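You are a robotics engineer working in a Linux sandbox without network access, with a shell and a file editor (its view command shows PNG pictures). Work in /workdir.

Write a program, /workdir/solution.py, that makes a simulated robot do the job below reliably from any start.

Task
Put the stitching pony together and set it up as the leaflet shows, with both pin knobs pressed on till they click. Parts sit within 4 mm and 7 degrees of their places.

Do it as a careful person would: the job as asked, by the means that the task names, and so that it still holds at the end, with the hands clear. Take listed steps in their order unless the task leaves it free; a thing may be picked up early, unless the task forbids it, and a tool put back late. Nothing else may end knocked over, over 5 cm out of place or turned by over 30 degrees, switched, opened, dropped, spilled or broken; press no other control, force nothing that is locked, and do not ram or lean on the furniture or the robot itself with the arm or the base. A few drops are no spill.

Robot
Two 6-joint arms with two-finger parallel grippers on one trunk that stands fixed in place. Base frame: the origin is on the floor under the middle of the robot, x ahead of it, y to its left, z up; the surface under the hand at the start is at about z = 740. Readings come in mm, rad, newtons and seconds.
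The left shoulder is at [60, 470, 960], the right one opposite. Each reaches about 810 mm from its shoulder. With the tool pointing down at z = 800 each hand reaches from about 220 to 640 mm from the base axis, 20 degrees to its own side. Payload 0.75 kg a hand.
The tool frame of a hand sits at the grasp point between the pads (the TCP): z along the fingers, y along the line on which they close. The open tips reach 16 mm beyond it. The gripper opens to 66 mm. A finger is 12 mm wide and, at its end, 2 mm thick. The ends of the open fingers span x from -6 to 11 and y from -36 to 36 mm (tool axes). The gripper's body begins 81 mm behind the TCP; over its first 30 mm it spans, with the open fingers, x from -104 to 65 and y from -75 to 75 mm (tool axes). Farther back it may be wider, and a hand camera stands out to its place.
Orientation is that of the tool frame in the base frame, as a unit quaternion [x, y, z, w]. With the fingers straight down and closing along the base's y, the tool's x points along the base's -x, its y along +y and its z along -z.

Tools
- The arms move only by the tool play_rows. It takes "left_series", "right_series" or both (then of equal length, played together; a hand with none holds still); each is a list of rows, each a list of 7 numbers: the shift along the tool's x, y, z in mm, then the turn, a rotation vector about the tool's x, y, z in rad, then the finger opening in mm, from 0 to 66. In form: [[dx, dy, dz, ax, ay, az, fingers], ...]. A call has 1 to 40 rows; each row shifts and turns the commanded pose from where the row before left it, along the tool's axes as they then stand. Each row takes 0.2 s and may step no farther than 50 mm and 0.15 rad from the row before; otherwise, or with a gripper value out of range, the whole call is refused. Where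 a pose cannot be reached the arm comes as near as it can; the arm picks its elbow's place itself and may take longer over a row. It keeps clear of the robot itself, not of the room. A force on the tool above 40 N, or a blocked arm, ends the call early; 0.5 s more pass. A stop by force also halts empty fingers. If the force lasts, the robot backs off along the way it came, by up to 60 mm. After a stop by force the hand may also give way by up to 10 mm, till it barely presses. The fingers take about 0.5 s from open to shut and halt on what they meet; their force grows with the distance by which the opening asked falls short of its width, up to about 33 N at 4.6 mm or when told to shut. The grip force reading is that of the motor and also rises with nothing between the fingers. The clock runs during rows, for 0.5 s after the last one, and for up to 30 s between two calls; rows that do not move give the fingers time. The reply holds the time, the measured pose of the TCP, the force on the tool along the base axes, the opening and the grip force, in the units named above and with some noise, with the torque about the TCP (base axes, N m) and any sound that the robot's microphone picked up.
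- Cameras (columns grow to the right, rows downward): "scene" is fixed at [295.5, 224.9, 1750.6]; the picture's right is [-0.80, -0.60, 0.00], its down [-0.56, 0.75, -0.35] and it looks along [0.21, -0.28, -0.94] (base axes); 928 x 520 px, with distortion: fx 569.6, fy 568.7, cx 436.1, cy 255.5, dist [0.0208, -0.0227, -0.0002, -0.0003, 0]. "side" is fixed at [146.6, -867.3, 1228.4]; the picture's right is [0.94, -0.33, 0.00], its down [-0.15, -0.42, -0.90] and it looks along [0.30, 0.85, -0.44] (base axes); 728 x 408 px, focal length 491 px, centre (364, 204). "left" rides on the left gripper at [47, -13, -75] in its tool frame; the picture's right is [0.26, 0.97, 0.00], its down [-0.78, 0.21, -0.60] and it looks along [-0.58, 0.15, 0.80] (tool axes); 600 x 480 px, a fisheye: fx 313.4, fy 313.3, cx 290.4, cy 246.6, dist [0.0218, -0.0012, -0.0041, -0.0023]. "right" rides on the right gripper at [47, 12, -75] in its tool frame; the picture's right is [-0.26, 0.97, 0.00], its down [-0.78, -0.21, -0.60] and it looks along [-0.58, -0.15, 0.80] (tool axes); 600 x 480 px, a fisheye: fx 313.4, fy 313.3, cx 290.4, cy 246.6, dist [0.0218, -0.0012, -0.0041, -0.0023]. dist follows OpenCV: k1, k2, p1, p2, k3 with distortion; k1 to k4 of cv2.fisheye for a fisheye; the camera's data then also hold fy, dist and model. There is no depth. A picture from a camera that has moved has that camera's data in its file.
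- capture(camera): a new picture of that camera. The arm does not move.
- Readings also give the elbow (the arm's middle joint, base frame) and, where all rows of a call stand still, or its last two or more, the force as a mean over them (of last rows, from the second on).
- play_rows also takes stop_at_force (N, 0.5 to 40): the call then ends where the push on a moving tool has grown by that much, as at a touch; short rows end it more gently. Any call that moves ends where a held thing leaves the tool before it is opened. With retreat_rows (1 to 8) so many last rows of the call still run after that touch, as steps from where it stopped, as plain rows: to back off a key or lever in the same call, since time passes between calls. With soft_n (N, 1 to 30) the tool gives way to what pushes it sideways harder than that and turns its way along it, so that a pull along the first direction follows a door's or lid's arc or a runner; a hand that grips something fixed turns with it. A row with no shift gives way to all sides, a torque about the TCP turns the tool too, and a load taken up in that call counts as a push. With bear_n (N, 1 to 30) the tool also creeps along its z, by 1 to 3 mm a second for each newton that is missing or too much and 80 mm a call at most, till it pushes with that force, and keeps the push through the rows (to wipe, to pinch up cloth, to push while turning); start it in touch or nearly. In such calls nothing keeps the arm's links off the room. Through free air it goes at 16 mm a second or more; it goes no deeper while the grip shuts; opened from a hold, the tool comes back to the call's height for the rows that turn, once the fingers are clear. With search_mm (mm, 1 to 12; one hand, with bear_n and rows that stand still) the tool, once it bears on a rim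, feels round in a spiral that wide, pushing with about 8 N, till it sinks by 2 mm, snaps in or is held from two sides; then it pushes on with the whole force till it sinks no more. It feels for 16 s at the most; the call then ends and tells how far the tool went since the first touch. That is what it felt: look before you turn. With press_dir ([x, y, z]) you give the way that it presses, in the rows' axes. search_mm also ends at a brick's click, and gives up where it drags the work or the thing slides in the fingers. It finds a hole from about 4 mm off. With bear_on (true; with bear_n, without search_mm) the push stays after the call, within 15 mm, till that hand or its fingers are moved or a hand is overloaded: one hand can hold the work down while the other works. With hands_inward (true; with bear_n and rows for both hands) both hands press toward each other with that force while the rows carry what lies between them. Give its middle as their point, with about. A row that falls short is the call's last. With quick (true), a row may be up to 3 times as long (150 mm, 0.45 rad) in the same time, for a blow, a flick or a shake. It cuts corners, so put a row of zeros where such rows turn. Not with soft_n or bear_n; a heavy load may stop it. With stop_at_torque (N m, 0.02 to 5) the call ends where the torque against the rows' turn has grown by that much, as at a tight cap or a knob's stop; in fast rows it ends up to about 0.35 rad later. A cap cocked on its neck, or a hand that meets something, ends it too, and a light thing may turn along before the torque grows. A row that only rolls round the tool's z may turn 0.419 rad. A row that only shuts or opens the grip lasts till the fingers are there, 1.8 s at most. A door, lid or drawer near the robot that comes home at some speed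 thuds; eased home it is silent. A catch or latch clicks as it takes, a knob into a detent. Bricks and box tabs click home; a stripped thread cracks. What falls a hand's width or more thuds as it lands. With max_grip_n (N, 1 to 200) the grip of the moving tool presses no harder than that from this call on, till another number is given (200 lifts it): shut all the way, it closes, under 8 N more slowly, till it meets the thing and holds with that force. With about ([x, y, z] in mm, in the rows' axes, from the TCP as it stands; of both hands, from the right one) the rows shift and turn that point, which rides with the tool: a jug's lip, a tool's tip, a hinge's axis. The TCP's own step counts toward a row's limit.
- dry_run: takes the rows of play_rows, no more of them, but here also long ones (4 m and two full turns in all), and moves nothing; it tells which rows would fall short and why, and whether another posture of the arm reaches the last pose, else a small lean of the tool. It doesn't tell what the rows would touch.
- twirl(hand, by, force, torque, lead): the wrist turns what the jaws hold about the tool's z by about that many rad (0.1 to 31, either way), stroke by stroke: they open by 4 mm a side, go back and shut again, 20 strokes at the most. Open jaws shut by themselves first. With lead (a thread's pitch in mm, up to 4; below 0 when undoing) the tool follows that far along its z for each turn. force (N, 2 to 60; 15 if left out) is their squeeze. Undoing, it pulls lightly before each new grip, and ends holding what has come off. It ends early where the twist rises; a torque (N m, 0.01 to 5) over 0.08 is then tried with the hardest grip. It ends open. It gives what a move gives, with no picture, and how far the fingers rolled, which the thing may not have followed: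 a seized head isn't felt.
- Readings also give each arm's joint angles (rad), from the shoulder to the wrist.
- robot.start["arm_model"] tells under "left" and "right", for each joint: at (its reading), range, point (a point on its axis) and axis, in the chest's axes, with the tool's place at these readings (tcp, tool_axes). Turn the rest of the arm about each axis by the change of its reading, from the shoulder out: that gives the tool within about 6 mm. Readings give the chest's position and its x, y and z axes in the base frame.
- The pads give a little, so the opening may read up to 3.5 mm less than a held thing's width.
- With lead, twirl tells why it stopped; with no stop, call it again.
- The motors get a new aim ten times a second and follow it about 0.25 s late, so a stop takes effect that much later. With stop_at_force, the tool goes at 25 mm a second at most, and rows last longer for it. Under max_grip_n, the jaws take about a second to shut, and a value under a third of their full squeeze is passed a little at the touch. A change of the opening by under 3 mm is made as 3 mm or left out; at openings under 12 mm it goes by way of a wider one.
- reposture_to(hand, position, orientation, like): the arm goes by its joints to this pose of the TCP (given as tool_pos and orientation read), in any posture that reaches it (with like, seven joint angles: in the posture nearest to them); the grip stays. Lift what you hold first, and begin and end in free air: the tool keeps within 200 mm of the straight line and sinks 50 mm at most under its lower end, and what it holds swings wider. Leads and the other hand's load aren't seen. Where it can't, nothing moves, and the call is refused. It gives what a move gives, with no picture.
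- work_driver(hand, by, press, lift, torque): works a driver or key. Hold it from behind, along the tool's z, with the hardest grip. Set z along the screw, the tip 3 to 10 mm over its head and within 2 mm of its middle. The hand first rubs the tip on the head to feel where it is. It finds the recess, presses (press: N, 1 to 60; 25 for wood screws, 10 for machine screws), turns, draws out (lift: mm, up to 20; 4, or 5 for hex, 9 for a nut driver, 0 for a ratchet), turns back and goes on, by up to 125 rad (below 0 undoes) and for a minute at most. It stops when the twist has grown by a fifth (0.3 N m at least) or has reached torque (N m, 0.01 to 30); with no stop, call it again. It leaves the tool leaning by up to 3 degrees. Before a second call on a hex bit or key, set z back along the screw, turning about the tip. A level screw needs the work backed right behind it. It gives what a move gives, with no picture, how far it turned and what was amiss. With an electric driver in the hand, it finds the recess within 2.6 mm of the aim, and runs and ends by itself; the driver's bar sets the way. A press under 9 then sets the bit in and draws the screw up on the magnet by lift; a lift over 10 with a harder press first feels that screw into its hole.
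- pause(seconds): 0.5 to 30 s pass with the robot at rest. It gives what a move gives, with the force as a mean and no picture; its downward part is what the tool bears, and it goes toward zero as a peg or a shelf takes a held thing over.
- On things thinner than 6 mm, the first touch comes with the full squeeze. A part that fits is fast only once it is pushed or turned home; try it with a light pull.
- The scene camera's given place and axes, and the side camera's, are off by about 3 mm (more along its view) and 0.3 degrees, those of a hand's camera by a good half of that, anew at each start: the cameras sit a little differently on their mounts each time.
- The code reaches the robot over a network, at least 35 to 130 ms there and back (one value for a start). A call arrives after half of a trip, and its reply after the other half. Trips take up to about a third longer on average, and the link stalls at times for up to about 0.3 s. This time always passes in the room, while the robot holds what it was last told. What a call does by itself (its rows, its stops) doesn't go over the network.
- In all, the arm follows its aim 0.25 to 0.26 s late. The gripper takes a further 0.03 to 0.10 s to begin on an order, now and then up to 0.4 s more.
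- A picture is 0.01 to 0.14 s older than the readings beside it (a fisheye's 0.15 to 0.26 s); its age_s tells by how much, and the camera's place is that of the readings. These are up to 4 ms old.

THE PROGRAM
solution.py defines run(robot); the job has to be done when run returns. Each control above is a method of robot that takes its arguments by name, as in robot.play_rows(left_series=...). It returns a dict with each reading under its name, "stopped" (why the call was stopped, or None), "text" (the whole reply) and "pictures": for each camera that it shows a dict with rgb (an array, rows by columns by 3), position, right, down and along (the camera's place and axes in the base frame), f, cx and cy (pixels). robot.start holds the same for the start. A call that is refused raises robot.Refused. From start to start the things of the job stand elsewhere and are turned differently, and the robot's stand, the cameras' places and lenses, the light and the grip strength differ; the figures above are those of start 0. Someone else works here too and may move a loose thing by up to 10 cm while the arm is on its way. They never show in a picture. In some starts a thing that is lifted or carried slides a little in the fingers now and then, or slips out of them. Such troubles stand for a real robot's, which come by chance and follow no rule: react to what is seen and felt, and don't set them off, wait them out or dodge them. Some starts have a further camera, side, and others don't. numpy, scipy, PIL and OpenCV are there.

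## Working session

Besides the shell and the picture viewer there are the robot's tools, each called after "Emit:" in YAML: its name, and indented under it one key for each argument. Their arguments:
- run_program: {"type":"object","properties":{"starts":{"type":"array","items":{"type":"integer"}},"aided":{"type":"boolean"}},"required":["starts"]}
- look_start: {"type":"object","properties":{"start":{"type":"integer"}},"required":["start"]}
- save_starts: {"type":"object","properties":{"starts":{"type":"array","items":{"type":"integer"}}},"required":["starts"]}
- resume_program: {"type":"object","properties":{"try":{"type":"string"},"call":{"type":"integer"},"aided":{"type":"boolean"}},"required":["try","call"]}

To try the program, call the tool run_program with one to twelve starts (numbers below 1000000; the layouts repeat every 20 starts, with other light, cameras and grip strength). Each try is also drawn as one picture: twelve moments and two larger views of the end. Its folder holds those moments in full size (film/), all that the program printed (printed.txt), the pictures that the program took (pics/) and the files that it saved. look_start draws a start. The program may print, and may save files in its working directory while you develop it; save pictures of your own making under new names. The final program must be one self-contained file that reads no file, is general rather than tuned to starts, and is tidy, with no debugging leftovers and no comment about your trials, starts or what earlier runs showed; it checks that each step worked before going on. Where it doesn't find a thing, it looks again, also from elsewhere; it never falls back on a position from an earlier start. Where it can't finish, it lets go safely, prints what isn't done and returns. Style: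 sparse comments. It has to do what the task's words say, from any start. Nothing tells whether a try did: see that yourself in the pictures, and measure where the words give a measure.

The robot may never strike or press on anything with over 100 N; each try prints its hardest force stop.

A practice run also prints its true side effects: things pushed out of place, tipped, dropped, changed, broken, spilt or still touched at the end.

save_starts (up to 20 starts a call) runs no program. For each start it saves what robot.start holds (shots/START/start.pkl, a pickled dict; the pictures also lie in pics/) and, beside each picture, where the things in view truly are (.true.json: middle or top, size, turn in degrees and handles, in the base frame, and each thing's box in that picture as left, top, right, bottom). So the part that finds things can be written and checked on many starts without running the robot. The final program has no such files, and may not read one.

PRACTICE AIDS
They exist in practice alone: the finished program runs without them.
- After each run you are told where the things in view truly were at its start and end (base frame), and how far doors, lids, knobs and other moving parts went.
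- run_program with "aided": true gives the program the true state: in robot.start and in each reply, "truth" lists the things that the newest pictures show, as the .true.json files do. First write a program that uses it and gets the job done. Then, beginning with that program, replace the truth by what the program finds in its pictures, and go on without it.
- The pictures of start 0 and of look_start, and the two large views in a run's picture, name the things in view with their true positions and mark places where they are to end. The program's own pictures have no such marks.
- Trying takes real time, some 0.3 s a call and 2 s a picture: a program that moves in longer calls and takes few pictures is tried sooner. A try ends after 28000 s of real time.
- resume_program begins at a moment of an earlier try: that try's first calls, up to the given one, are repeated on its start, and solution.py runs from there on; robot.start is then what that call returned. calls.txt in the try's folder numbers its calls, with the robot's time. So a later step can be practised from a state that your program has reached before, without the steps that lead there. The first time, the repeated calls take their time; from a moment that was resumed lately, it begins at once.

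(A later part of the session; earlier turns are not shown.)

```bash
cd /workdir; cat src/z_main.py
```

```text
# ---------------------------------------------------------------- the job

class Job(Worker):
    def __init__(self, robot):
        super().__init__(robot)
        self.surveyed, self.inspected, self.current, self.vetted = False, False, self.seats[0], {}
        self.base_stood, self.base_suits = None, False

    def loose(self):
        return [thing for thing in self.scene.parts if thing.found and not thing.seat]

    def lying_on(self, thing):
        lifts = poses(np.outer([0, 6, 14, 28], EZ), np.tile(np.eye(3), (4, 1, 1))) @ thing.pose
        clear = {other: gaps(thing.shape, lifts, other.shape, other.pose, 1) for other in self.loose() if other is not thing}
        return [other for other, gap in clear.items() if gap.min() < min(gap[0], 0) - 2]

    def start_station(self, thing, room, grasps=None):
        way, within = EZ * 30, None
        for seat in self.seats:
            left, aside, tilt = seat.gauge(thing.pose)
            if seat.kind is thing.kind and not seat.thing and -5 < left < seat.travel and aside < 6 and tilt < 15 * DEG:
                way, within = seat.outward * (seat.travel + 10 - left), seat
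        station = Station(self.scene, thing.kind, thing.pose, room, way, seat=within, grasps=grasps)
        for G in thing.shunned:
            D = inv(G) @ thing.kind.alike[:, None] @ station.grasps.T
            turned = 3 - np.trace(D[..., :3, :3], axis1=2, axis2=3)
            station.cost += 4 * np.exp(-(norm(D[..., :3, 3]) / 15) ** 2 - 4 * turned)
        return station

    def seat_stations(self, kind, room):
        return [seat_station(self.scene, seat, room, short, short and 3 + short / 15)
                for seat in self.seats if seat.kind is kind and not seat.thing for short in (0, *seat.shorts)]

    def before(self, kind, siblings=False):
        """The empty seats that are filled before the turn of a kind."""
        turn = next(k for k, step in enumerate(self.steps) if any(seat.kind is kind for seat in step))
        turn += siblings and len(self.steps[turn]) > 1
        return [seat for step in self.steps[:turn] for seat in step if not seat.thing]

    def future(self, thing, siblings=False, cleared=True):
        """The room as it will be when a thing's turn comes."""
        earlier = self.before(thing.kind)
        gone = [other for other in self.loose() if cleared and any(seat.kind is other.kind for seat in earlier)]
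        drift = [(seat.kind.shape, shifted(seat.place(), d)) for seat in earlier if siblings
                 and seat.kind in (JAW, COVER, BAR) for d in grid((-12, 12), (-15, 15), 0)]
        return Room(self.scene, [thing] + gone, drift, self.before(thing.kind, siblings))

    def awkwardness(self, seats, T):
        """How hard each of the seats is to get at with the base at T."""
        base, marks = self.scene.base, []
        stands, base.T = base.T, T
        for seat in seats:
            filled = [other for other in self.before(seat.kind, True) if other is not seat]
            room = Room(self.scene, self.loose(), filled=filled)
            prices = (seat_station(self.scene, seat, room, short).price() + short / 8 for short in (0, *seat.shorts))
            marks.append(next((price for price in prices if price < 20), 20))
        base.T = stands
        return np.array(marks)

    def bring_base(self):
        """Slides and turns the empty base a little if some of its seats are hard to reach; False if it stays."""
        base, room = self.scene.base, Room(self.scene, [self.scene.base])
        marks = self.awkwardness(self.seats, base.T)
        note('  BASE', marks)
        if marks.max() < 8 or base.nudged > 3:
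            return False
        ends = [shifted(self.base_stood, step) @ pose(R=rz(turn * DEG)) for turn in (0, -8, 8, -16, 16)
                for step in [np.zeros(3), *36 * spin(2, np.arange(8) * np.pi / 4)[:, :, 0]]]
        ends = [T for T in ends if keeps_clear(base, room, np.array([blend(base.T, T, t) for t in (.3, .6, 1.1)])).all()]
        hard = list(itertools.compress(self.seats, marks > 4))
        for T in sorted(ends, key=lambda T: self.awkwardness(hard, T).sum() + np.dot(BASE.apart(T, base.T), (.01, 1)))[:6]:
            start, end = (Station(self.scene, BASE_BY_MORTISES, U, room, EZ * 5, 4.) for U in (base.T, T))
            start.cost += end.cost
            if self.awkwardness(self.seats, T).sum() < marks.sum() - 4 and start.best():
                note('DRAG', T[:3, 3] - base.T[:3, 3], between(base.T, T)[5] / DEG, self.awkwardness(self.seats, T))
                base.nudged += 1
                self.fetch(base, Hop(start, end, *start.best(), 0.))
                return True
        return False

    def plan(self, thing, direct=True):
        """Hops that take a thing to a seat; if not direct, the first ends where it can wait for its turn."""
        start = self.start_station(thing, Room(self.scene, [thing]))
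        goals = self.seat_stations(thing.kind, self.future(thing))
        if self.lying_on(thing) or not start.best():
            return None
        hops, relays = direct and chain(start, goals, most=1, ceiling=9), []
        for _ in range(3):
            if not hops or hops[0].cost > 25:
                room = self.future(thing, not direct, False)
                relays += relay_stations(start, room) + rack_stations(self.scene, thing.kind, room)
                hops = chain(start, goals, relays, direct=direct)
        return hops

    def fill(self, seats):
        """Makes one move toward filling one of the seats."""
        things = [thing for thing in self.scene.parts if not thing.seat and any(seat.kind is thing.kind for seat in seats)]
        plans = [(self.plan(thing), thing) for thing in things if thing.found]
        hops, thing = min(plans, key=lambda plan: plan[0][0].cost if plan[0] else np.inf, default=(None, None))
        if hops:
            note('PLAN', thing.kind.name, [hop.hand for hop in hops], hops[0].cost, 'grasp', hops[0].grasp[:3, 3], hops[0].grasp[:3, 2], hops[0].width, hops[-1].end.short)
            return self.fetch(thing, hops[0])
        for thing in things:
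            if not thing.found and thing.searches < 4:
                return self.find_again(thing)
        found = [thing for thing in things if thing.found]
        if not any(self.free(thing) for thing in found) and not any(self.shuffle(thing) for thing in found):
            for thing in found:
                thing.lose()
            raise Trouble('no way to place the %s' % things[0].kind.name)

    def prepare(self):
        """Makes one move toward getting within reach what would be out of it later; False if none is needed."""
        self.base_suits = self.base_suits or not self.bring_base()
        if not self.base_suits:
            return True
        for thing in self.loose():
            if thing in self.vetted and not has_moved(thing, self.vetted[thing], 10, 15):
                continue
            later = self.start_station(thing, self.future(thing, True)).price()
            if later > 6:
                now = self.start_station(thing, Room(self.scene, [thing])).price()
                note('  VET', thing.kind.name, thing.middle, now, later)
                if (np.isinf(later) or now < later - 2) and self.stage(thing):
                    return True
            self.vetted[thing] = thing.T
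        return False

    def stage(self, thing, depth=2):
        """Makes one move toward putting a thing where it can wait for its turn; False if there is none."""
        hops = self.plan(thing, direct=False)
        if not hops:
            return depth > 0 and self.free(thing, depth - 1)
        note('STAGE', thing.kind.name, [hop.hand for hop in hops], hops[0].cost, hops[0].end.T[:3, 3])
        self.fetch(thing, hops[0])
        return True

    def free(self, thing, depth=1):
        """Makes one move toward a thing becoming fit to be picked up; False if there is none."""
        if self.lying_on(thing):
            return any(self.stage(other, depth) for other in self.lying_on(thing))
        if self.start_station(thing, Room(self.scene, [thing])).price() < 4 or thing.nudged > 7:
            return False
        near = [other for other in self.loose() if other is not thing and norm(other.middle - thing.middle) < 260]
        for frail, bearable in ((False, 9), (True, 16)):
            def start(*gone):
                return self.start_station(thing, Room(self.scene, [thing, *gone]), all_grasps(thing.kind, frail))
            station = start()
            note('  FRAIL', thing.kind.name, frail, station.price())
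            if frail and station.price() < bearable:
                return self.shuffle(thing, station.grasps)
            if start(*near).price() < min(bearable, station.price() - 1):
                near.sort(key=lambda other: (start(other).price(), norm(other.middle - thing.middle)))
                if any(self.stage(other, 0) for other in near[:2]):
                    return True
        return self.draw_near(thing)

    def shuffle(self, thing, grasps=None):
        """Picks a thing up only to set it down elsewhere, a round one upright if it can; False if it can't."""
        start = self.start_station(thing, Room(self.scene, [thing]), grasps)
        if thing.nudged > 7 or self.lying_on(thing) or not start.best():
            return False
        thing.nudged += 1
        hops = thing.kind.turned and chain(start, relay_stations(start, start.room), most=1)
        note('  SHUFFLE', thing.kind.name, hops and hops[0].cost)
        self.fetch(thing, hops[0] if hops else Hop(start, None, *start.best(), 0.))
        return True

    def pushes(self, thing, room, grasps, so_far):
        """Series of pushes, one longer than that so far, as (mark, effort, first push, end pose)."""
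        _, spent, first, T = so_far
        stands, thing.T = thing.T, T
        ways = [(arm, *way) for arm in self.arms.values() for way in zip(*nudges(thing, room, arm.limb))]
        thing.T = stands
        for arm, tool, shift, cost, end in ways:
            effort = spent + 1 + cost / 3 + norm(shift) / 80 + RNG.uniform(0, .5)
            strayed = shifted(end, 6 * unit(tool[:3, 2] * [1, 1, 0]))
            remote = min(overreach(limb.origin, strayed @ grasps).min(initial=200) for limb in self.scene.limbs.values())
            yield max(remote, -40) / 6 + effort, effort, first or (arm, thing, tool, shift, end), strayed

    def draw_near(self, thing):
        """Makes the first of a few pushes that bring a thing to where it is easier to pick up; False if it can't."""
        if not self.confirm(thing):
            return True
        thing.attach(None)
        room, grasps = Room(self.scene, [thing]), (thing.kind.alike[:, None] @ all_grasps(thing.kind).T).reshape(-1, 4, 4)
        grasps = RNG.permutation(grasps[(thing.pose @ grasps)[:, 2, 2] < -.6])[:200]
        leads, rated = [(0., 0., None, thing.T)] * 3, []
        for _ in range(4):
            series = sorted((way for lead in leads for way in self.pushes(thing, room, grasps, lead)), key=lambda way: way[0])
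            ends = np.array([way[3] for way in series]).reshape(-1, 4, 4)
            rated += [(series[k][0] + min(Station(self.scene, thing.kind, ends[k], room).price(), 16) / 2, series[k][2])
                      for k in distinct(thing.kind, ends, 20, 8, 6 * DEG)]
            leads = [series[k] for k in distinct(thing.kind, ends, 8, 25, 15 * DEG)]
            if not rated or min(mark for mark, _ in rated) < -1:
                break
        if rated:
            mark, push = min(rated, key=lambda option: option[0])
            note('NUDGE', thing.kind.name, push[0].hand, thing.middle, push[3], push[2][:3, 2], push[2][2, 3], mark, _, apply(push[4], thing.shape.middle), thing.kind.apart(push[4], thing.pose)[1] / DEG)
            self.nudge(*push)
        return bool(rated)

    def is_home(self, seat):
        left, aside, tilt = seat.gauge(seat.thing.pose)
        shift, turn = (2.5, 4.5) if seat.mends < 2 else (3.8, 6.5)
        return seat.locked or seat.clicked and np.hypot(left, aside) < shift and tilt < turn * DEG

    def mend(self, seat):
        """Makes one move toward a part sitting right; one that did so before is first looked for where it sat."""
        thing = seat.thing
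        seat.mends += 1
        if seat.mends > 12:
            raise Trouble('the %s does not sit right' % thing.kind.name)
        if seat.settled is not None:
            thing.put(seat.settled, thing.parent, 1, 1)
            seat.settled = None
        if self.confirm(thing, views=2) and not self.is_home(seat):
            left, aside, tilt = seat.gauge(thing.pose)
            note('MEND', thing.kind.name, left, aside, tilt / DEG)
            held_fast = any(other.host is seat and other.thing for other in self.seats)
            within = aside < 4.5 + left / 20 and tilt < 14 * DEG and left < seat.travel
            if seat.kind is KNOB and within and left < 1 and seat.mends > 2:
                seat.clicked = True
            elif seat.kind is WEDGE and within and seat.mends % 3 == 0:
                self.shove(self.seats[self.seats.index(seat) - 1])
            elif held_fast or within and (seat.mends % 4 or seat.kind is WEDGE):
                self.shove(seat)
            else:
                thing.unseat()

    def advance(self):
        """Makes one more move of the job; False when nothing is left."""
        if not self.surveyed:
            self.surveyed, self.base_stood = self.survey(), self.scene.base.T
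            return self.surveyed
        if not self.scene.base.found:
            self.find_again(self.scene.base)
            return self.scene.base.searches < 4 or self.scene.base.found
        for arm in self.arms.values():
            if arm.held:
                self.deliver(arm)
                return True
        self.glance()
        for thing in self.scene.things:
            if not thing.found and not thing.searches:
                self.find_again(thing)
        for step in self.steps:
            for seat in step:
                if seat.thing and not self.is_home(seat):
                    self.current, self.inspected = seat, False
                    self.mend(seat)
                    return True
                seat.settled = seat.thing and seat.thing.T
            seats = [seat for seat in step if not seat.thing]
            if seats:
                self.current, self.inspected = seats[0], False
                if not self.prepare():
                    self.fill(seats)
                return True
        if not self.inspected:
            self.inspect()
            self.inspected = True
            return True
        return False

    def inspect(self):
        """Looks the finished pony over from several sides."""
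        base, seen = self.scene.base, set()
        for x, z in ((-128, 60), (-40, 80), (0, 160), (110, 50)):
            spot = apply(base.pose, (x, 0, z))
            arm = self.nearest(spot)[0]
            self.park(self.other(arm))
            if self.peer(arm, spot + grid((-15, 15), (-15, 15), 25), self.scene.parts):
                seen.update(self.look(arm.hand, [base] + [seat.thing for seat in self.seats]))
        for thing in self.scene.parts:
            note('FINAL', thing.kind.name, thing in seen, np.array(thing.seat.gauge(thing.pose)) * [1, 1, 1 / DEG])
            if thing not in seen:
                self.examine(thing)

    def work(self):
        shaken = False
        for _ in range(240):
            try:
                if shaken:
                    shaken = False
                    self.recover()
                if not self.advance():
                    break
            except (Trouble, self.robot.Refused) as trouble:
                note('TROUBLE', trouble)
                shaken = True
                self.current.troubles += 1
                if self.current.troubles > 7:
                    print('Giving up:', trouble)
                    break
        self.finish()

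    def finish(self):
        try:
            self.recover()
            for arm in self.arms.values():
                if arm.held:
                    arm.goal = None
                    self.deliver(arm)
            self.park()
        except (Trouble, self.robot.Refused) as trouble:
            print('Could not clear away:', trouble)
        undone = [seat.kind.name for seat in self.seats if not (seat.thing and self.is_home(seat))]
        print('Not done: ' + ', '.join(undone) if undone else 'The stitching pony is set up.')


def run(robot):
    cv2.setNumThreads(1)
    Job(robot).work()
```

```bash
cd /workdir; cat src/l_handle.py
```

```text
# ---------------------------------------------------------------- handling the parts

def foremost(thing, way):
    """The middle of the end of a thing that points along way."""
    own, P = way @ thing.pose[:3, :3], thing.shape.skin
    reach = P @ (own.round() if np.abs(own).max() > .97 else own)
    return apply(thing.pose, P[reach > reach.max() - 1.2].mean(0))


def has_moved(thing, T, shift=4., turn=6.):
    distance, turned = thing.kind.apart(T, thing.T)
    return distance > shift or turned > turn * DEG


class Worker(Watcher):
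    def __init__(self, robot):
        super().__init__(robot)
        self.steps = leaflet_steps(self.scene.base)
        self.seats = [seat for step in self.steps for seat in step]

    def fetch(self, thing, hop):
        """Picks a thing up, unless a close look shows that it needs another plan."""
        arm, planned = self.arms[hop.hand], thing.T
        grasp = inv(thing.pose) @ hop.start.T @ hop.grasp

        def tool(back):
            return thing.pose @ grasp @ pose(-EZ * back)
        if not self.confirm(thing, arm, near=arm.posture(tool(BACK_OFF))) or has_moved(thing, planned, 3, 4):
            return
        self.spread(arm, hop.opening)
        thing.shunned.append(grasp)
        self.reach(arm, tool(BACK_OFF))
        shot = self.shoot(arm.hand)
        if thing.upset and thing.kind.turned and abs(thing.pose[2, 2]) < .5:
            self.scene.try_reversed(shot, thing)
        if thing not in self.look(arm.hand, [self.scene.base, thing], shot) and self.scene.presence(shot, thing) < .4:
            thing.lose()
        if not thing.found or has_moved(thing, planned, 6, 8):
            del thing.shunned[-1:]
            return
        arm.glide(tool(22))
        self.look(arm.hand, [thing])
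        arm.settle(tool(20), within=1.5, axis=arm.tool[:3, 2], tries=4)
        arm.glide(tool(0))
        arm.settle(tool(0), within=1.2, tries=3)
        self.look(arm.hand, [thing])
        self.take_hold(arm, thing, hop)
        self.look(arm.hand, [thing])
        if thing is self.scene.base:
            self.drag(arm, hop.end.T @ inv(hop.start.T) @ arm.tool)
        elif not self.draw(arm, hop.start.way) and hop.start.seat:
            return self.lodge(arm, hop.start, [arm.hand])
        self.look(arm.hand, [thing])
        note('  lifted', arm.limb.width, between(grasp, inv(thing.T)) * np.repeat([1, 1 / DEG], 3))

    def take_hold(self, arm, thing, hop):
        """Shuts the fingers on a thing, which lines up between them."""
        arm.grip(0.)
        note('  gripped', arm.limb.width, hop.width)
        if abs(arm.limb.width + 1 - hop.width) > 4.5:
            raise Trouble('missed the %s' % thing.kind.name)
        arm.held, arm.hold, arm.goal, thing.searches, thing.doubted = thing, arm.limb.width, hop.end, 0, False
        self.clicked = False
        middle, axis = apply(hop.grasp, PAD), hop.grasp[:3, 1]
        across = arm.tool[:3, 1] @ thing.pose[:3, :3]
        spin_to = np.arctan2(across[1], across[0]) - np.arctan2(axis[1], axis[0]) if thing.kind.turned else 0
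        thing.attach(arm.limb.tool, pose(R=rz(spin_to)))
        thing.loosen(spread_of(thing.T, (.8, 3, .8), (4, 2, 4), middle))
        R = turn_onto(thing.T[:3, :3] @ axis, EY) @ thing.T[:3, :3]
        X = pose(apply(thing.T, middle) * [1, 0, 1] - R @ middle, R)
        self.scene.correct(thing, arm.limb.tool, X, np.linalg.inv(spread_of(X, (1e3, .3, 1e3), (1, 1e3, 1), middle)))

    def drag(self, arm, goal):
        """Slides the held thing over the table, taking some of its weight, and aims beyond by what friction keeps back."""
        aim = shifted(goal, 7 * EZ)
        for _ in range(3):
            arm.glide(aim, 6, still=1)
            miss = arm.miss(goal, TIP) * [1, 1, 0]
            note('  DRAGGED', arm.miss(goal, TIP), arm.force)
            if norm(miss) < 4:
                break
            aim = shifted(aim, -unit(miss) * min(.7 * norm(miss), 12))

    def draw(self, arm, shift):
        """Draws the held thing free; False, and back where it was, if it sticks."""
        start = arm.tool
        for T in (shifted(start, unit(shift) * min(14, norm(shift))), shifted(start, shift)):
            arm.glide(T, 6, still=1)
            note('  draw', arm.miss(T, TIP) @ unit(shift))
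            if arm.miss(T, TIP) @ unit(shift) < -6:
                arm.glide(start, 4)
                return False
        return True

    def deliver(self, arm):
        """Takes what a hand holds to its goal or, if it can't, to a free place."""
        thing, goal = arm.held, arm.goal
        if thing is self.scene.base:
            return self.leave(arm, arm.hold + 9)
        station = goal and goal.held_as(inv(thing.T), arm.hold, arm.hand) or self.refuge(arm)
        note('  deliver', thing.kind.name, 'seat' if station.seat else 'relay', station.T[:3, 3], station.T[2, :3])
        thing.attach(thing.parent, inv(station.twin(HANDS.index(arm.hand), 0)))
        arm.goal, grip = None, thing.T
        for extra in (30, 0):
            T = station.poised(extra, arm.limb, thing.T, arm.hold)
            if not extra:
                self.reach(arm, T)
            elif slack(arm.posture(T)) < 0 or station.room.arm_gap(arm.limb, arm.posture(T)[None], arm.hold, 8)[0] < 5:
                continue
            else:
                self.go(arm, arm.posture(T))
            self.look(arm.hand, [self.scene.base, thing])
            if has_moved(thing, grip, 5, 6):
                arm.goal = goal
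                return
        self.insert(arm, station) if station.seat else self.set_down(arm, station)
        if goal and not arm.held:
            del thing.shunned[-1:]

    def refuge(self, arm):
        """A station at which the held thing can be left."""
        thing, room = arm.held, Room(self.scene, [arm.held])
        grasp = Grasps([inv(thing.T)], [arm.hold], [0.])
        Ts, charges = free_places(self.scene, thing.kind, room, np.array(thing.kind.rests))
        charges += np.maximum(norm((Ts[:, :3, 3] - arm.limb.origin)[:, :2]) - 540, 0) / 15
        charges += norm(Ts[:, :3, 3] - thing.middle) / 150 + 10 * (thing.kind.turned & (np.abs(Ts[:, 2, 2]) < .99))
        places = (Station(self.scene, thing.kind, Ts[k], room, grasps=grasp) for k in np.argsort(charges)[:1200])
        for place in itertools.chain(rack_stations(self.scene, thing.kind, room), places):
            station = place.held_as(grasp.T[0], arm.hold, arm.hand)
            if station and station.cost.min() < 4 + 3 * RNG.exponential():
                return station
        raise Trouble('no place to put the %s down' % thing.kind.name)

    def feed(self, arm, tool, point, out, end, force=0.):
        """Moves the tool in to the end, pressing up to a force where it is held back; gives how far out it stays."""
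        def left():
            return arm.miss(tool(0), point) @ out
        push = 3
        for s in np.r_[np.arange(left() - 3, end + 1, -3), end]:
            if left() > s:
                arm.glide(tool(s), 3)
                note('  feed', s, arm.miss(tool(s), point), arm.force)
            while left() > s + 3.2 and push <= force and not self.clicked:
                arm.press(tool(left()), point, -out * push)
                note('    push', push, arm.miss(tool(s), point), arm.force)
                push += 3 * (left() > s + 3.2)
            if left() > s + 3.2 or self.clicked:
                break
        return left()

    def let_go(self, arm, least):
        """Opens the fingers, as far as there is room, and draws them back."""
        thing, room, openings = arm.held, self.room(arm), np.linspace(least, max(least, min(least + 18, OPEN)), 5)
        Q = np.array([arm.posture(arm.tool @ pose(-EZ * back)) for back in (0, BACK_OFF / 2, BACK_OFF)])
        gap = np.array([room.arm_gap(arm.limb, Q, opening, 6).min() for opening in openings])
        arm.follow(np.array([arm.q]))
        arm.held = None
        thing.attach(thing.seat and self.scene.base)
        arm.grip(openings[np.minimum.accumulate(gap) > gap[0] - .5][-1])
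        arm.glide(arm.tool @ pose(-EZ * BACK_OFF), still=1)

    def set_down(self, arm, station):
        thing = arm.held

        def tool(s):
            return shifted(station.T, EZ * s) @ inv(thing.T)
        self.clicked = False
        arm.glide(tool(5))
        point = apply(inv(arm.tool), foremost(thing, -EZ))
        self.feed(arm, tool, point, EZ, -8)
        note('  down', between(station.T, thing.pose) * np.repeat([1, 1 / DEG], 3))
        self.leave(arm, station.opening[0])

    def leave(self, arm, opening):
        """Lets go of a thing on the table, and sees how it has come to rest."""
        thing = arm.held
        self.let_go(arm, opening)
        rest = resting(thing.kind, thing.pose, 30, 30)
        thing.put(thing.pose if rest is None else rest, None, 2.5, 3)
        if thing not in self.look(arm.hand, [thing]):
            self.confirm(thing, arm)

    def insert(self, arm, station):
        """Feeds the held part into its seat under the eyes of both hands, and lets it go there."""
        thing, seat, other = arm.held, station.seat, self.other(arm)
        things, out = self.beside(seat) + [thing], seat.outward

        def tool(s):
            return shifted(seat.place(s), offset) @ inv(thing.T)

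        def look():
            self.watch(cameras, things)
            return seat.gauge(thing.pose)
        offset, grip, left, self.clicked = np.zeros(3), thing.T, np.inf, False
        P = apply(thing.pose, thing.shape.skin)
        lead = P[P @ out < (P @ out).min() + 25]
        lead = lead[::1 + len(lead) // 16]
        sweep = [solid for T in (tool(seat.travel), tool(station.short), tool(station.short) @ pose(-EZ * BACK_OFF))
                 for solid in arm.limb.solids(q=arm.posture(T))]
        sight = unit(lead.mean(0) - arm.limb.camera.pose[:3, 3])
        helped = self.peer(other, np.vstack([lead, lead - 14 * out]), things, sweep, across=sight)
        cameras = [other.hand, arm.hand] if helped else [arm.hand]
        look()
        if seat.kind is WASHER and self.push(other, seat.host, sweep):
            cameras = [arm.hand]
        try:
            for attempt in range(6):
                offset = unit(np.cross(out, RNG.normal(size=3))) * min(max(attempt - 1, 0), 2)
                if left < seat.travel - 3.5 and not self.draw(arm, out * (seat.travel + 6 - left)):
                    break
                arm.glide(tool(seat.travel + 6), 4)
                if has_moved(thing, grip, 8, 9):
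                    arm.goal = station
                    return self.ease(other)
                look()
                note('  doubt', np.sqrt(np.diag(thing.doubt(seat.guide))) * np.repeat([1, 1 / DEG], 3))
                point = apply(inv(arm.tool), foremost(thing, -out))
                arm.settle(tool(seat.travel + 2.5), point, .7, out)
                left = self.feed(arm, tool, point, out, seat.deep - 3.5, 0 if seat.upright else seat.force)
                if left > seat.deep and seat.upright and not self.clicked:
                    arm.feel(-out)
                    miss = arm.miss(tool(0), point)
                    left, offset = miss @ out, offset + miss - out * (miss @ out)
                    note('  FELT', thing.kind.name, left, offset)
                if left < seat.travel - 3.5 and not self.clicked:
                    self.feed(arm, tool, point, out, station.short or -6, seat.force)
                self.jolt(seat)
                left, aside, _ = look()
                note('  gauge', left, aside, _ / DEG)
                if self.clicked or left < seat.deep and aside < 5:
                    break
            else:
                raise Trouble('the %s does not go in' % thing.kind.name)
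            if not seat.clicked:
                self.press_on(arm, seat, tool(0), point, out)
                look()
        except Trouble:
            if not self.clicked and (not arm.holds() or self.draw(arm, tool(seat.travel + 10)[:3, 3] - arm.tool[:3, 3])):
                raise
        self.lodge(arm, station, cameras)

    def beside(self, seat):
        """The things that bear on a seat."""
        filled = [other for other in self.seats if other.thing and other is not seat]
        return [seat.holder] + [other.thing for other in filled if seat.host and seat.host in (other, other.host)]

    def jolt(self, seat):
        """Allows for the things round a seat having given way to a push."""
        for thing in self.beside(seat)[1:]:
            thing.loosen(spread_of(thing.T, .3 + 2 * np.abs(thing.seat.out * [1, 1, 0]), .6, thing.shape.middle))

    def lodge(self, arm, station, cameras):
        """Lets go of a part in its seat, and sees how it sits."""
        thing, seat = arm.held, station.seat
        drop = abs(seat.gauge(thing.pose)[0] * seat.out[2])
        if seat.holder is self.scene.base:
            seat.thing, thing.seat, seat.clicked = thing, seat, seat.clicked or self.clicked
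        self.let_go(arm, min(arm.hold + 1 + 2 * station.spare, OPEN))
        self.ease(self.other(arm))
        thing.forget(spread_of(thing.T, 1.2 + .6 * drop * np.abs(seat.out), 2, thing.shape.middle))
        seen = self.watch(cameras, self.beside(seat) + [thing])
        note('  SEATED', thing.kind.name, thing in seen, np.array(seat.gauge(thing.pose)) * [1, 1, 1 / DEG], between(seat.T, thing.T) * np.repeat([1, 1 / DEG], 3))
        if thing not in seen:
            self.confirm(thing)

    def press_on(self, arm, seat, T, point, out):
        """Presses ever harder until the catch clicks."""
        for force in range(6, 36, 4):
            if not self.clicked:
                arm.press(T, point, -out * force)
                note('  press', force, arm.miss(T, point), arm.force)
        seat.clicked = self.clicked
        arm.press(arm.tool, point, -out)

    def touch(self, arm, thing, T, way, opening, gap):
        """Brings the fingers to a gap short of a thing; gives the pose in which they meet it."""
        touch = inv(thing.pose) @ T
        self.clicked = False
        self.spread(arm, opening)
        self.reach(arm, shifted(T, -gap * way))
        self.look(arm.hand, [self.scene.base, thing])
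        return thing.pose @ touch

    def touching(self, arm, seat, keep_off=()):
        thing, out = seat.thing, seat.outward
        room, left = Room(self.scene, [thing], keep_off), max(seat.gauge(thing.pose)[0], 0)
        return touches(thing, room, arm.limb, foremost(thing, out), -out, seat.straddle, left)

    def push(self, arm, seat, keep_off=()):
        """Pushes a part home with the fingertips, and keeps them there; False if they can't get at it."""
        thing, out = seat.thing, seat.outward
        T, cost = self.touching(arm, seat, self.other(arm).limb.solids() + list(keep_off))
        note('  SHOVE', thing.kind.name, arm.hand, seat.gauge(thing.pose)[0], cost)
        if np.isinf(cost):
            return False
        T = self.touch(arm, thing, T, -out, seat.straddle, 16)
        point, left = tip_corner(-out @ T[:3, :3]), max(seat.gauge(thing.pose)[0], 0)

        def tool(s):
            return shifted(T, out * (s - left))
        arm.settle(tool(left + 5), point, 1., out)
        arm.pushing = seat
        force = min(seat.force + 6 * seat.mends * seat.upright, 30)
        went = np.clip(left - self.feed(arm, tool, point, out, -8, force), 0, left)
        if not seat.clicked:
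            self.press_on(arm, seat, tool(0), point, out)
        for moved in [thing] + [other.thing for other in self.seats if other.host is seat and other.thing]:
            moved.T = shifted(moved.T, -seat.out * went)
            moved.loosen(spread_of(moved.T, 1 + (1.5 + went / 5) * np.abs(seat.out), 1.5, moved.shape.middle))
        return True

    def ease(self, arm):
        """Takes the fingertips off the part on which they push."""
        seat, arm.pushing = arm.pushing, None
        if seat:
            arm.glide(shifted(arm.tool, seat.outward * 20), still=1)
            self.jolt(seat)
            self.look(arm.hand, self.beside(seat) + [seat.thing])
            note('  SHOVED', seat.kind.name, np.array(seat.gauge(seat.thing.pose)) * [1, 1, 1 / DEG])

    def shove(self, seat):
        """Pushes a part home; for the washer, the other hand holds the draw bar in."""
        bar = seat.kind is WASHER and seat.host
        self.park()
        arm = min(self.arms.values(), key=lambda arm: min(self.touching(arm, seat)[1], 99) + (
            bar and min(self.touching(self.other(arm), bar)[1], 30)))
        if bar and not self.push(self.other(arm), bar) and self.push(arm, bar):
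            self.ease(arm)
        if not self.push(arm, seat):
            raise Trouble('no way to push the %s home' % seat.kind.name)
        self.ease(arm)
        self.ease(self.other(arm))

    def nudge(self, arm, thing, T, shift, end):
        """Pushes or hooks a thing over the table with the side of the fingertips."""
        self.park(self.other(arm))
        T = self.touch(arm, thing, T, unit(shift), NUDGE_OPENING, 7)
        arm.settle(shifted(T, -7 * unit(shift)), within=1.5, tries=2)
        arm.glide(shifted(T, shift), 5, still=1)
        note('  nudge', arm.miss(shifted(T, shift), TIP), arm.force)
        arm.glide(shifted(arm.tool, EZ * 30 - 5 * unit(shift)), still=1)
        thing.put(end, None, 6, 8)
        thing.searches, thing.shunned, thing.nudged = 0, [], thing.nudged + 1
        self.confirm(thing, arm)
        note('  NUDGED', thing.found, thing.middle - apply(end, thing.shape.middle), thing.kind.apart(end, thing.pose)[1] / DEG)

    def recover(self):
        """Takes stock after a trouble, and draws the empty hands back."""
        for arm in self.arms.values():
            self.ease(arm)
            if arm.held and not arm.holds():
                arm.held.lose()
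                arm.held = arm.goal = None
            if not arm.held and np.abs(arm.q - PARK[arm.hand]).max() > .1:
                if arm.limb.width > arm.opening + 4:
                    arm.grip(min(arm.limb.width + 10, OPEN))
                Ts = [arm.tool] + [shifted(arm.tool, 45 * unit(EZ * up - arm.tool[:3, 2])) for up in (0, 1, 9)]
                Q = arm.posture(np.array(Ts))
                gap = self.room(arm).arm_gap(arm.limb, Q, arm.limb.width, 30)
                k = np.argmax(gap - 100 * (slack(Q) < -.04) - [5, 0, 3, 6])
                if k:
                    arm.glide(Ts[k], still=1)
```

```bash
cd /workdir; cat src/i_plan.py
```

```text
# ---------------------------------------------------------------- planning

HOP = 4.
BACK_OFF = 40.
NUDGE_OPENING = 8.


def inverses(Ts):
    R = Ts[..., :3, :3].swapaxes(-1, -2)
    return poses(-(R @ Ts[..., :3, 3:])[..., 0], R)


def gaps(a, Ts, b, T, limit):
    """The distance, up to a limit, of shape a at each of many poses from shape b at T."""
    X = inv(T) @ Ts
    pairs, near, out = ((a, b, X), (b, a, inverses(X))), True, np.full(len(X), float(limit))
    for one, other, Y in pairs:
        apart = np.abs(Y[:, :3, :3] @ one.middle + Y[:, :3, 3] - other.middle)
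        near = near & (apart < (np.abs(Y[:, :3, :3]) @ (one.hi - one.lo) + other.hi - other.lo) / 2 + limit).all(1)
    near = np.flatnonzero(near)
    for one, other, Y in pairs if len(near) else ():
        P = one.skin @ Y[near, :3, :3].transpose(0, 2, 1) + Y[near, None, :3, 3]
        i, j = np.nonzero(((P > other.lo - limit) & (P < other.hi + limit)).all(-1))
        np.minimum.at(out, near[i], other.distance(P[i, j]))
    return out


def heights(shape, Ts):
    return (Ts[..., 2, :3] @ shape.hull.T).min(-1) + Ts[..., 2, 3] - TABLE


def finger_poses(tools, opening):
    unturned = np.broadcast_to(np.eye(3), np.shape(opening) + (3, 3))
    return [(FINGERS[side], tools @ poses(np.multiply.outer(opening, EY * side / 2), unturned)) for side in (1, -1)]


class Room:
    """What an arm and its load have to keep clear of."""

    def __init__(self, scene, without=(), extra=(), filled=()):
        self.extra = list(extra)
        self.bodies = scene.bodies(without) + self.extra + [(seat.kind.shape, seat.place()) for seat in filled]
        self.clutter = np.vstack([scene.clutter + EZ * z for z in (3, 14)])

    def gap(self, shape, Ts, limit, more=()):
        out = np.minimum(heights(shape, Ts), limit)
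        for body, T in self.bodies + list(more):
            out = np.minimum(out, gaps(shape, Ts, body, T, limit))
        for k in np.flatnonzero(heights(shape, Ts) < 18 + limit) if len(self.clutter) else ():
            near = self.clutter[norm(self.clutter - apply(Ts[k], shape.middle)) < shape.radius + limit]
            if len(near):
                out[k] = min(out[k], shape.distance(apply(inv(Ts[k]), near)).min())
        return out

    def arm_gap(self, limb, q, opening, limit):
        """Clearance at each posture; the fingers may come closer to things than the rest."""
        upper, fore, tools = (limb.shoulder.T @ T for T in links(q + limb.joints.zeros))
        fixed = [(PLATFORM, pose())]
        return np.min([self.gap(shape, Ts, limit, fixed) for shape, Ts in finger_poses(tools, opening)] + [
            self.gap(PALM, tools, limit + 3, fixed) - 3, self.gap(FORE_LINK, fore, limit + 10, fixed) - 10] + [
            gaps(UPPER_LINK, upper, shape, T, limit + 10) - 10 for shape, T in self.extra] + [trunk_gap(limb.origin, q)], 0)


class Grasps:
    """Ways to pinch a thing: tool poses in its frame, their widths and drawbacks, and the clearance that they need."""

    def __init__(self, T, width, cost, margin=-1.5):
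        self.T, self.width, self.cost, self.margin = np.array(T), np.array(width), np.array(cost), margin


@functools.cache
def all_grasps(kind, frail=False):
    """The sound grasps of a kind, or those by the very tips that just serve to fetch it from afar."""
    rows, spots = [], grid((-1, 3, 7), 0, (13, 16, 19)) if frail else grid(3, 0, (3, 12))
    for axis, width, middles in kind.pinches:
        for y, a, spot in itertools.product((axis, -axis), np.arange(48) * np.pi / 24, spots):
            z = rot(axis * a) @ np.roll(axis, 1)
            R = np.c_[np.cross(y, z), y, z]
            rows += [(pose(middle - R @ spot, R), width) for middle in middles]
    G, width, shape = np.array([row[0] for row in rows]), np.array([row[1] for row in rows]), kind.shape
    pad = grid((-1, 3, 7), (-1, 1), (-4, 2, 7, 11, 15))[None].repeat(len(G), 0)
    pad[:, :, 1] *= width[:, None] / 2 - (1.2 if frail else 2.2)
    pad = pad @ G[:, :3, :3].transpose(0, 2, 1) + G[:, None, :3, 3]
    cover = (shape.distance(pad.reshape(-1, 3)) < 0).reshape(len(G), -1).mean(1)
    keep = (cover > (.12 if frail else .3)) & (gaps(PALM, G, shape, pose(), 8) > 6)
    for back in (0, 15, 30):
        for finger_shape, Ts in finger_poses(G @ pose(-EZ * back), width + 3):
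            keep[keep] = gaps(finger_shape, Ts[keep], shape, pose(), 1) > 0
    lever = norm(G[:, :3, :3] @ [3, 0, 7] + G[:, :3, 3] - shape.centre)
    cost = (2.5 + 6 * frail) * (1 - cover) ** 2 + (lever / 70) ** 2
    return Grasps(G[keep], width[keep], cost[keep], .5 if frail else 1.5)


def strain(q, least=.02):
    """The cost of postures near the limits, the stretched elbow and the straight wrist."""
    room = slack(q)
    cost = (np.maximum(.8 - q[..., 2], 0) * 3) ** 2 + (np.maximum(.55 - q[..., 4], 0) * 4) ** 2 + np.maximum(.2 - room, 0) * 4
    return np.where(room > least, cost, np.inf)


class Station:
    """A pose of a thing, with the cost there of each hand, symmetry and grasp."""

    def __init__(self, scene, kind, T, room, way=EZ * 30, spare=7., charge=0., seat=None, short=0., grasps=None):
        self.scene, self.kind, self.T, self.room, self.way, self.spare = scene, kind, T, room, way, spare
        self.charge, self.seat, self.short, self.grasps = charge, seat, short, grasps or all_grasps(kind)
        self.margin, self.least = self.grasps.margin, .005 + self.grasps.margin / 100
        self.opening = np.minimum(self.grasps.width + 2 * spare, OPEN)
        tools = (T @ kind.alike)[:, None] @ self.grasps.T
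        self.cost = np.full((2,) + tools.shape[:2], np.inf, np.float32)
        self.checked = np.zeros(self.cost.shape, bool)
        low = np.min([heights(shape, Ts) for shape, Ts in finger_poses(tools, self.opening)], 0)
        able = (low > self.margin) & (heights(PALM, tools) > self.margin + 3) & (tools[..., 2, 2] < .32 - self.least)
        for h, limb in enumerate(scene.limbs.values()):
            near = able & (norm(tools[..., :3, 3] - HAND_LENGTH * tools[..., :3, 2] - limb.origin) < 615)
            cost = np.max([strain(limb.posture(Ts), self.least) for Ts in self.stops(tools[near])[:3]], 0)
            self.cost[h][near] = cost + .25 * (1 + tools[near][:, 2, 2])

    def stops(self, tools):
        return [tools, tools @ pose(-EZ * BACK_OFF), pose(self.way) @ tools, pose(self.way / 2) @ tools]

    def poised(self, extra, limb, grip, width):
        """The tool pose that holds the thing at the start of its way in, and a little off what stands beside it."""
        aside = np.r_[[np.zeros(3)], 7 * spin(2, np.arange(8) * np.pi / 4)[:, :, 0] @ turn_onto(EZ, self.way).T]
        Ts = poses(self.T[:3, 3] + self.way + extra * unit(self.way) + aside, np.tile(self.T[:3, :3], (9, 1, 1)))
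        Q = limb.posture(Ts @ inv(grip))
        gap = np.minimum(self.room.gap(self.kind.shape, Ts, 7), self.room.arm_gap(limb, Q, width, 7))
        return Ts[np.argmax(gap - norm(aside) / 7 - 20 * (slack(Q) < 0))] @ inv(grip)

    def twin(self, h, g):
        """The symmetry of the thing that suits a hand and grasp best."""
        return self.kind.alike[self.cost[h, :, g].argmin()]

    def held_as(self, grasp, width, hand):
        """This station for one grasp that a hand already has; None if it can't be served so."""
        own = Station(self.scene, self.kind, self.T, self.room, self.way, self.spare, self.charge, self.seat, self.short,
                      Grasps([grasp], [width], [0.]))
        own.cost[1 - HANDS.index(hand)] = np.inf
        return own if own.best() else None

    def best(self):
        """The cheapest hand and grasp that is free of collisions, or None."""
        while np.isfinite(self.cost).any():
            h, _, g = np.unravel_index((self.cost + self.grasps.cost).argmin(), self.cost.shape)
            if not self.check(h, g, self.grasps.cost):
                return h, g
        return None

    def price(self):
        best = self.best()
        return self.cost[best[0], :, best[1]].min() + self.grasps.cost[best[1]] if best else np.inf

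    def check(self, h, g, rest):
        """Tests for collisions the most promising untested entries, if this one is among them."""
        if self.checked[h, self.cost[h, :, g].argmin(), g]:
            return False
        total = np.where(self.checked[h], np.inf, self.cost[h] + rest)
        total[self.cost[h, :, g].argmin(), g] = -1
        best = np.argsort(total, axis=None)[:30]
        s, g = np.unravel_index(best[np.isfinite(total.ravel()[best])], total.shape)
        limb, gap = self.scene.limbs[HANDS[h]], np.full(len(s), 8.)
        for k, Ts in enumerate(self.stops(self.T @ self.kind.alike[s] @ self.grasps.T[g])):
            i = np.flatnonzero(gap > self.margin)
            opening = (self.opening if k < 2 else self.grasps.width)[g[i]]
            if len(i):
                gap[i] = np.minimum(gap[i], self.room.arm_gap(limb, limb.posture(Ts[i]), opening, 8))
        self.cost[h, s, g] += np.where(gap > self.margin, (8 - gap) ** 2 / 14, np.inf)
        self.checked[h, s, g] = True
        return True


class Hop:
    """One hand takes a thing from one station to another."""

    def __init__(self, start, end, h, g, cost):
        self.start, self.end, self.hand, self.cost = start, end, HANDS[h], cost
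        self.grasp, self.width, self.opening = start.twin(h, g) @ start.grasps.T[g], start.grasps.width[g], start.opening[g]


def chain(start, goals, relays=(), most=3, ceiling=np.inf, direct=True):
    """The cheapest series of hops from the start to one of the goals, set down at relays in between."""
    stations = [start, *goals, *relays]
    C = np.array([s.cost.min(1).ravel() for s in stations])
    own = np.tile(start.grasps.cost, 2).astype(np.float32) + HOP
    charge = np.float32([s.charge for s in stations])
    final = np.where([s in goals for s in stations], charge, np.inf).astype(np.float32)
    for _ in range(400):
        U, V = [final], []
        for level in range(most):
            if level == most - 1 and not direct:
                U[-1][np.isfinite(final)] = np.inf
            V.append((C + U[-1][:, None]).min(0) + own)
            U.append(np.minimum(final, np.r_[np.inf, ((C + V[-1]).min(1) + charge)[1:]].astype(np.float32)))
        cost = (C[0] + V[-1]).min() + start.charge
        if not cost < ceiling:
            return None
        hops, s, sure = [], 0, True
        for level in reversed(range(most)):
            k = (C[s] + V[level]).argmin()
            t = (C[:, k] + U[level]).argmin()
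            h, g = divmod(k, len(own) // 2)
            for i, rest in ((s, V[level]), (t, C[s] + own)):
                if stations[i].check(h, g, rest.reshape(2, -1)[h]):
                    C[i], sure = stations[i].cost.min(1).ravel(), False
            hops.append(Hop(stations[s], stations[t], h, g, cost))
            s = t
            if stations[t] in goals:
                break
        if sure:
            return hops
    return None


def free_places(scene, kind, room, rests):
    """Poses on free parts of the table in which a thing can be set down, each with a charge for its risks."""
    cell = 4.
    free = np.uint8(scene.inset(grid(np.arange(0, 1000, cell), np.arange(-800, 800, cell), 0)) > 20).reshape(250, 400)
    for shape, T in room.bodies:
        cv2.fillConvexPoly(free, cv2.convexHull(np.int32(apply(T, shape.hull)[:, 1::-1] / cell + (200, 0))), 0)
    free[tuple(np.int32(scene.unsafe[:, :2] / cell + (0, 200)).T)] = 0
    space = cv2.distanceTransform(cv2.erode(free, np.ones((2, 2), np.uint8)), cv2.DIST_L2, 5) * cell
    wobble = np.array([min((.3 / tipping(kind.shape, T)) ** 2, 20) for T in rests])
    k = RNG.choice(len(rests), 5000, p=1 / (1 + wobble) / (1 / (1 + wobble)).sum())
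    Ts = poses(RNG.uniform((250, -520, TABLE), (640, 520, TABLE), (len(k), 3)), spin(2, RNG.uniform(0, 7, len(k)))) @ rests[k]
    P = np.int32((kind.shape.skin[::3] @ Ts[:, :3, :3].transpose(0, 2, 1) + Ts[:, None, :3, 3])[..., :2] / cell) + (0, 200)
    clear = space[P[..., 0], P[..., 1]].min(1)
    fit = np.flatnonzero(clear > RNG.uniform(10, 35, len(k)))
    fit = fit[np.argsort(np.abs(Ts[fit, 1, 3]) / 500 + RNG.uniform(0, 1, len(fit)))]
    return Ts[fit], wobble[k[fit]] + 12 / clear[fit] + 20 / scene.inset(Ts[fit, :3, 3])


def relay_stations(start, room):
    """Places to set a thing down on its way; a round one stands upright there, or lies if it is upside down now."""
    scene, kind, grasps = start.scene, start.kind, start.grasps
    inverted = (start.T @ kind.alike)[:, 2, 2].max() < -.9
    rests = [T for T in kind.rests if not kind.turned or T[2, 2] > .99 or inverted and T[2, 2] > -.5]
    Ts, charges = free_places(scene, kind, room, np.array(rests))
    count = int(np.clip(4e5 / len(kind.alike) / len(grasps.T), 40, 260))
    return [Station(scene, kind, T, room, charge=charge, grasps=grasps) for T, charge in zip(Ts[:count], charges)]


def rack_stations(scene, kind, room):
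    beside = [(shape, T) for shape, T in room.bodies if shape is not RACK.shape]
    return [seat_station(scene, seat, room, charge=3 + abs(seat.T[0, 3]) / 50) for seat in rack_seats(scene.rack)
            if seat.kind is kind and scene.rack.found
            and all(gaps(kind.shape, seat.place()[None], *body, 12)[0] > 10 for body in beside)]


def seat_station(scene, seat, room, short=0., charge=0.):
    way = seat.outward * (seat.travel + 10 - short)
    return Station(scene, seat.kind, seat.place(short), room, way, 3., charge, seat, short)


def tipping(shape, T):
    """The tilt at which a thing at rest falls over."""
    foot, centre = apply(T, shape.hull), apply(T, shape.centre)
    foot = cv2.convexHull(np.float32(foot[foot[:, 2] < foot[:, 2].min() + .05, :2]))
    return max(np.arctan2(cv2.pointPolygonTest(foot, (float(centre[0]), float(centre[1])), True), centre[2]), .01)
```

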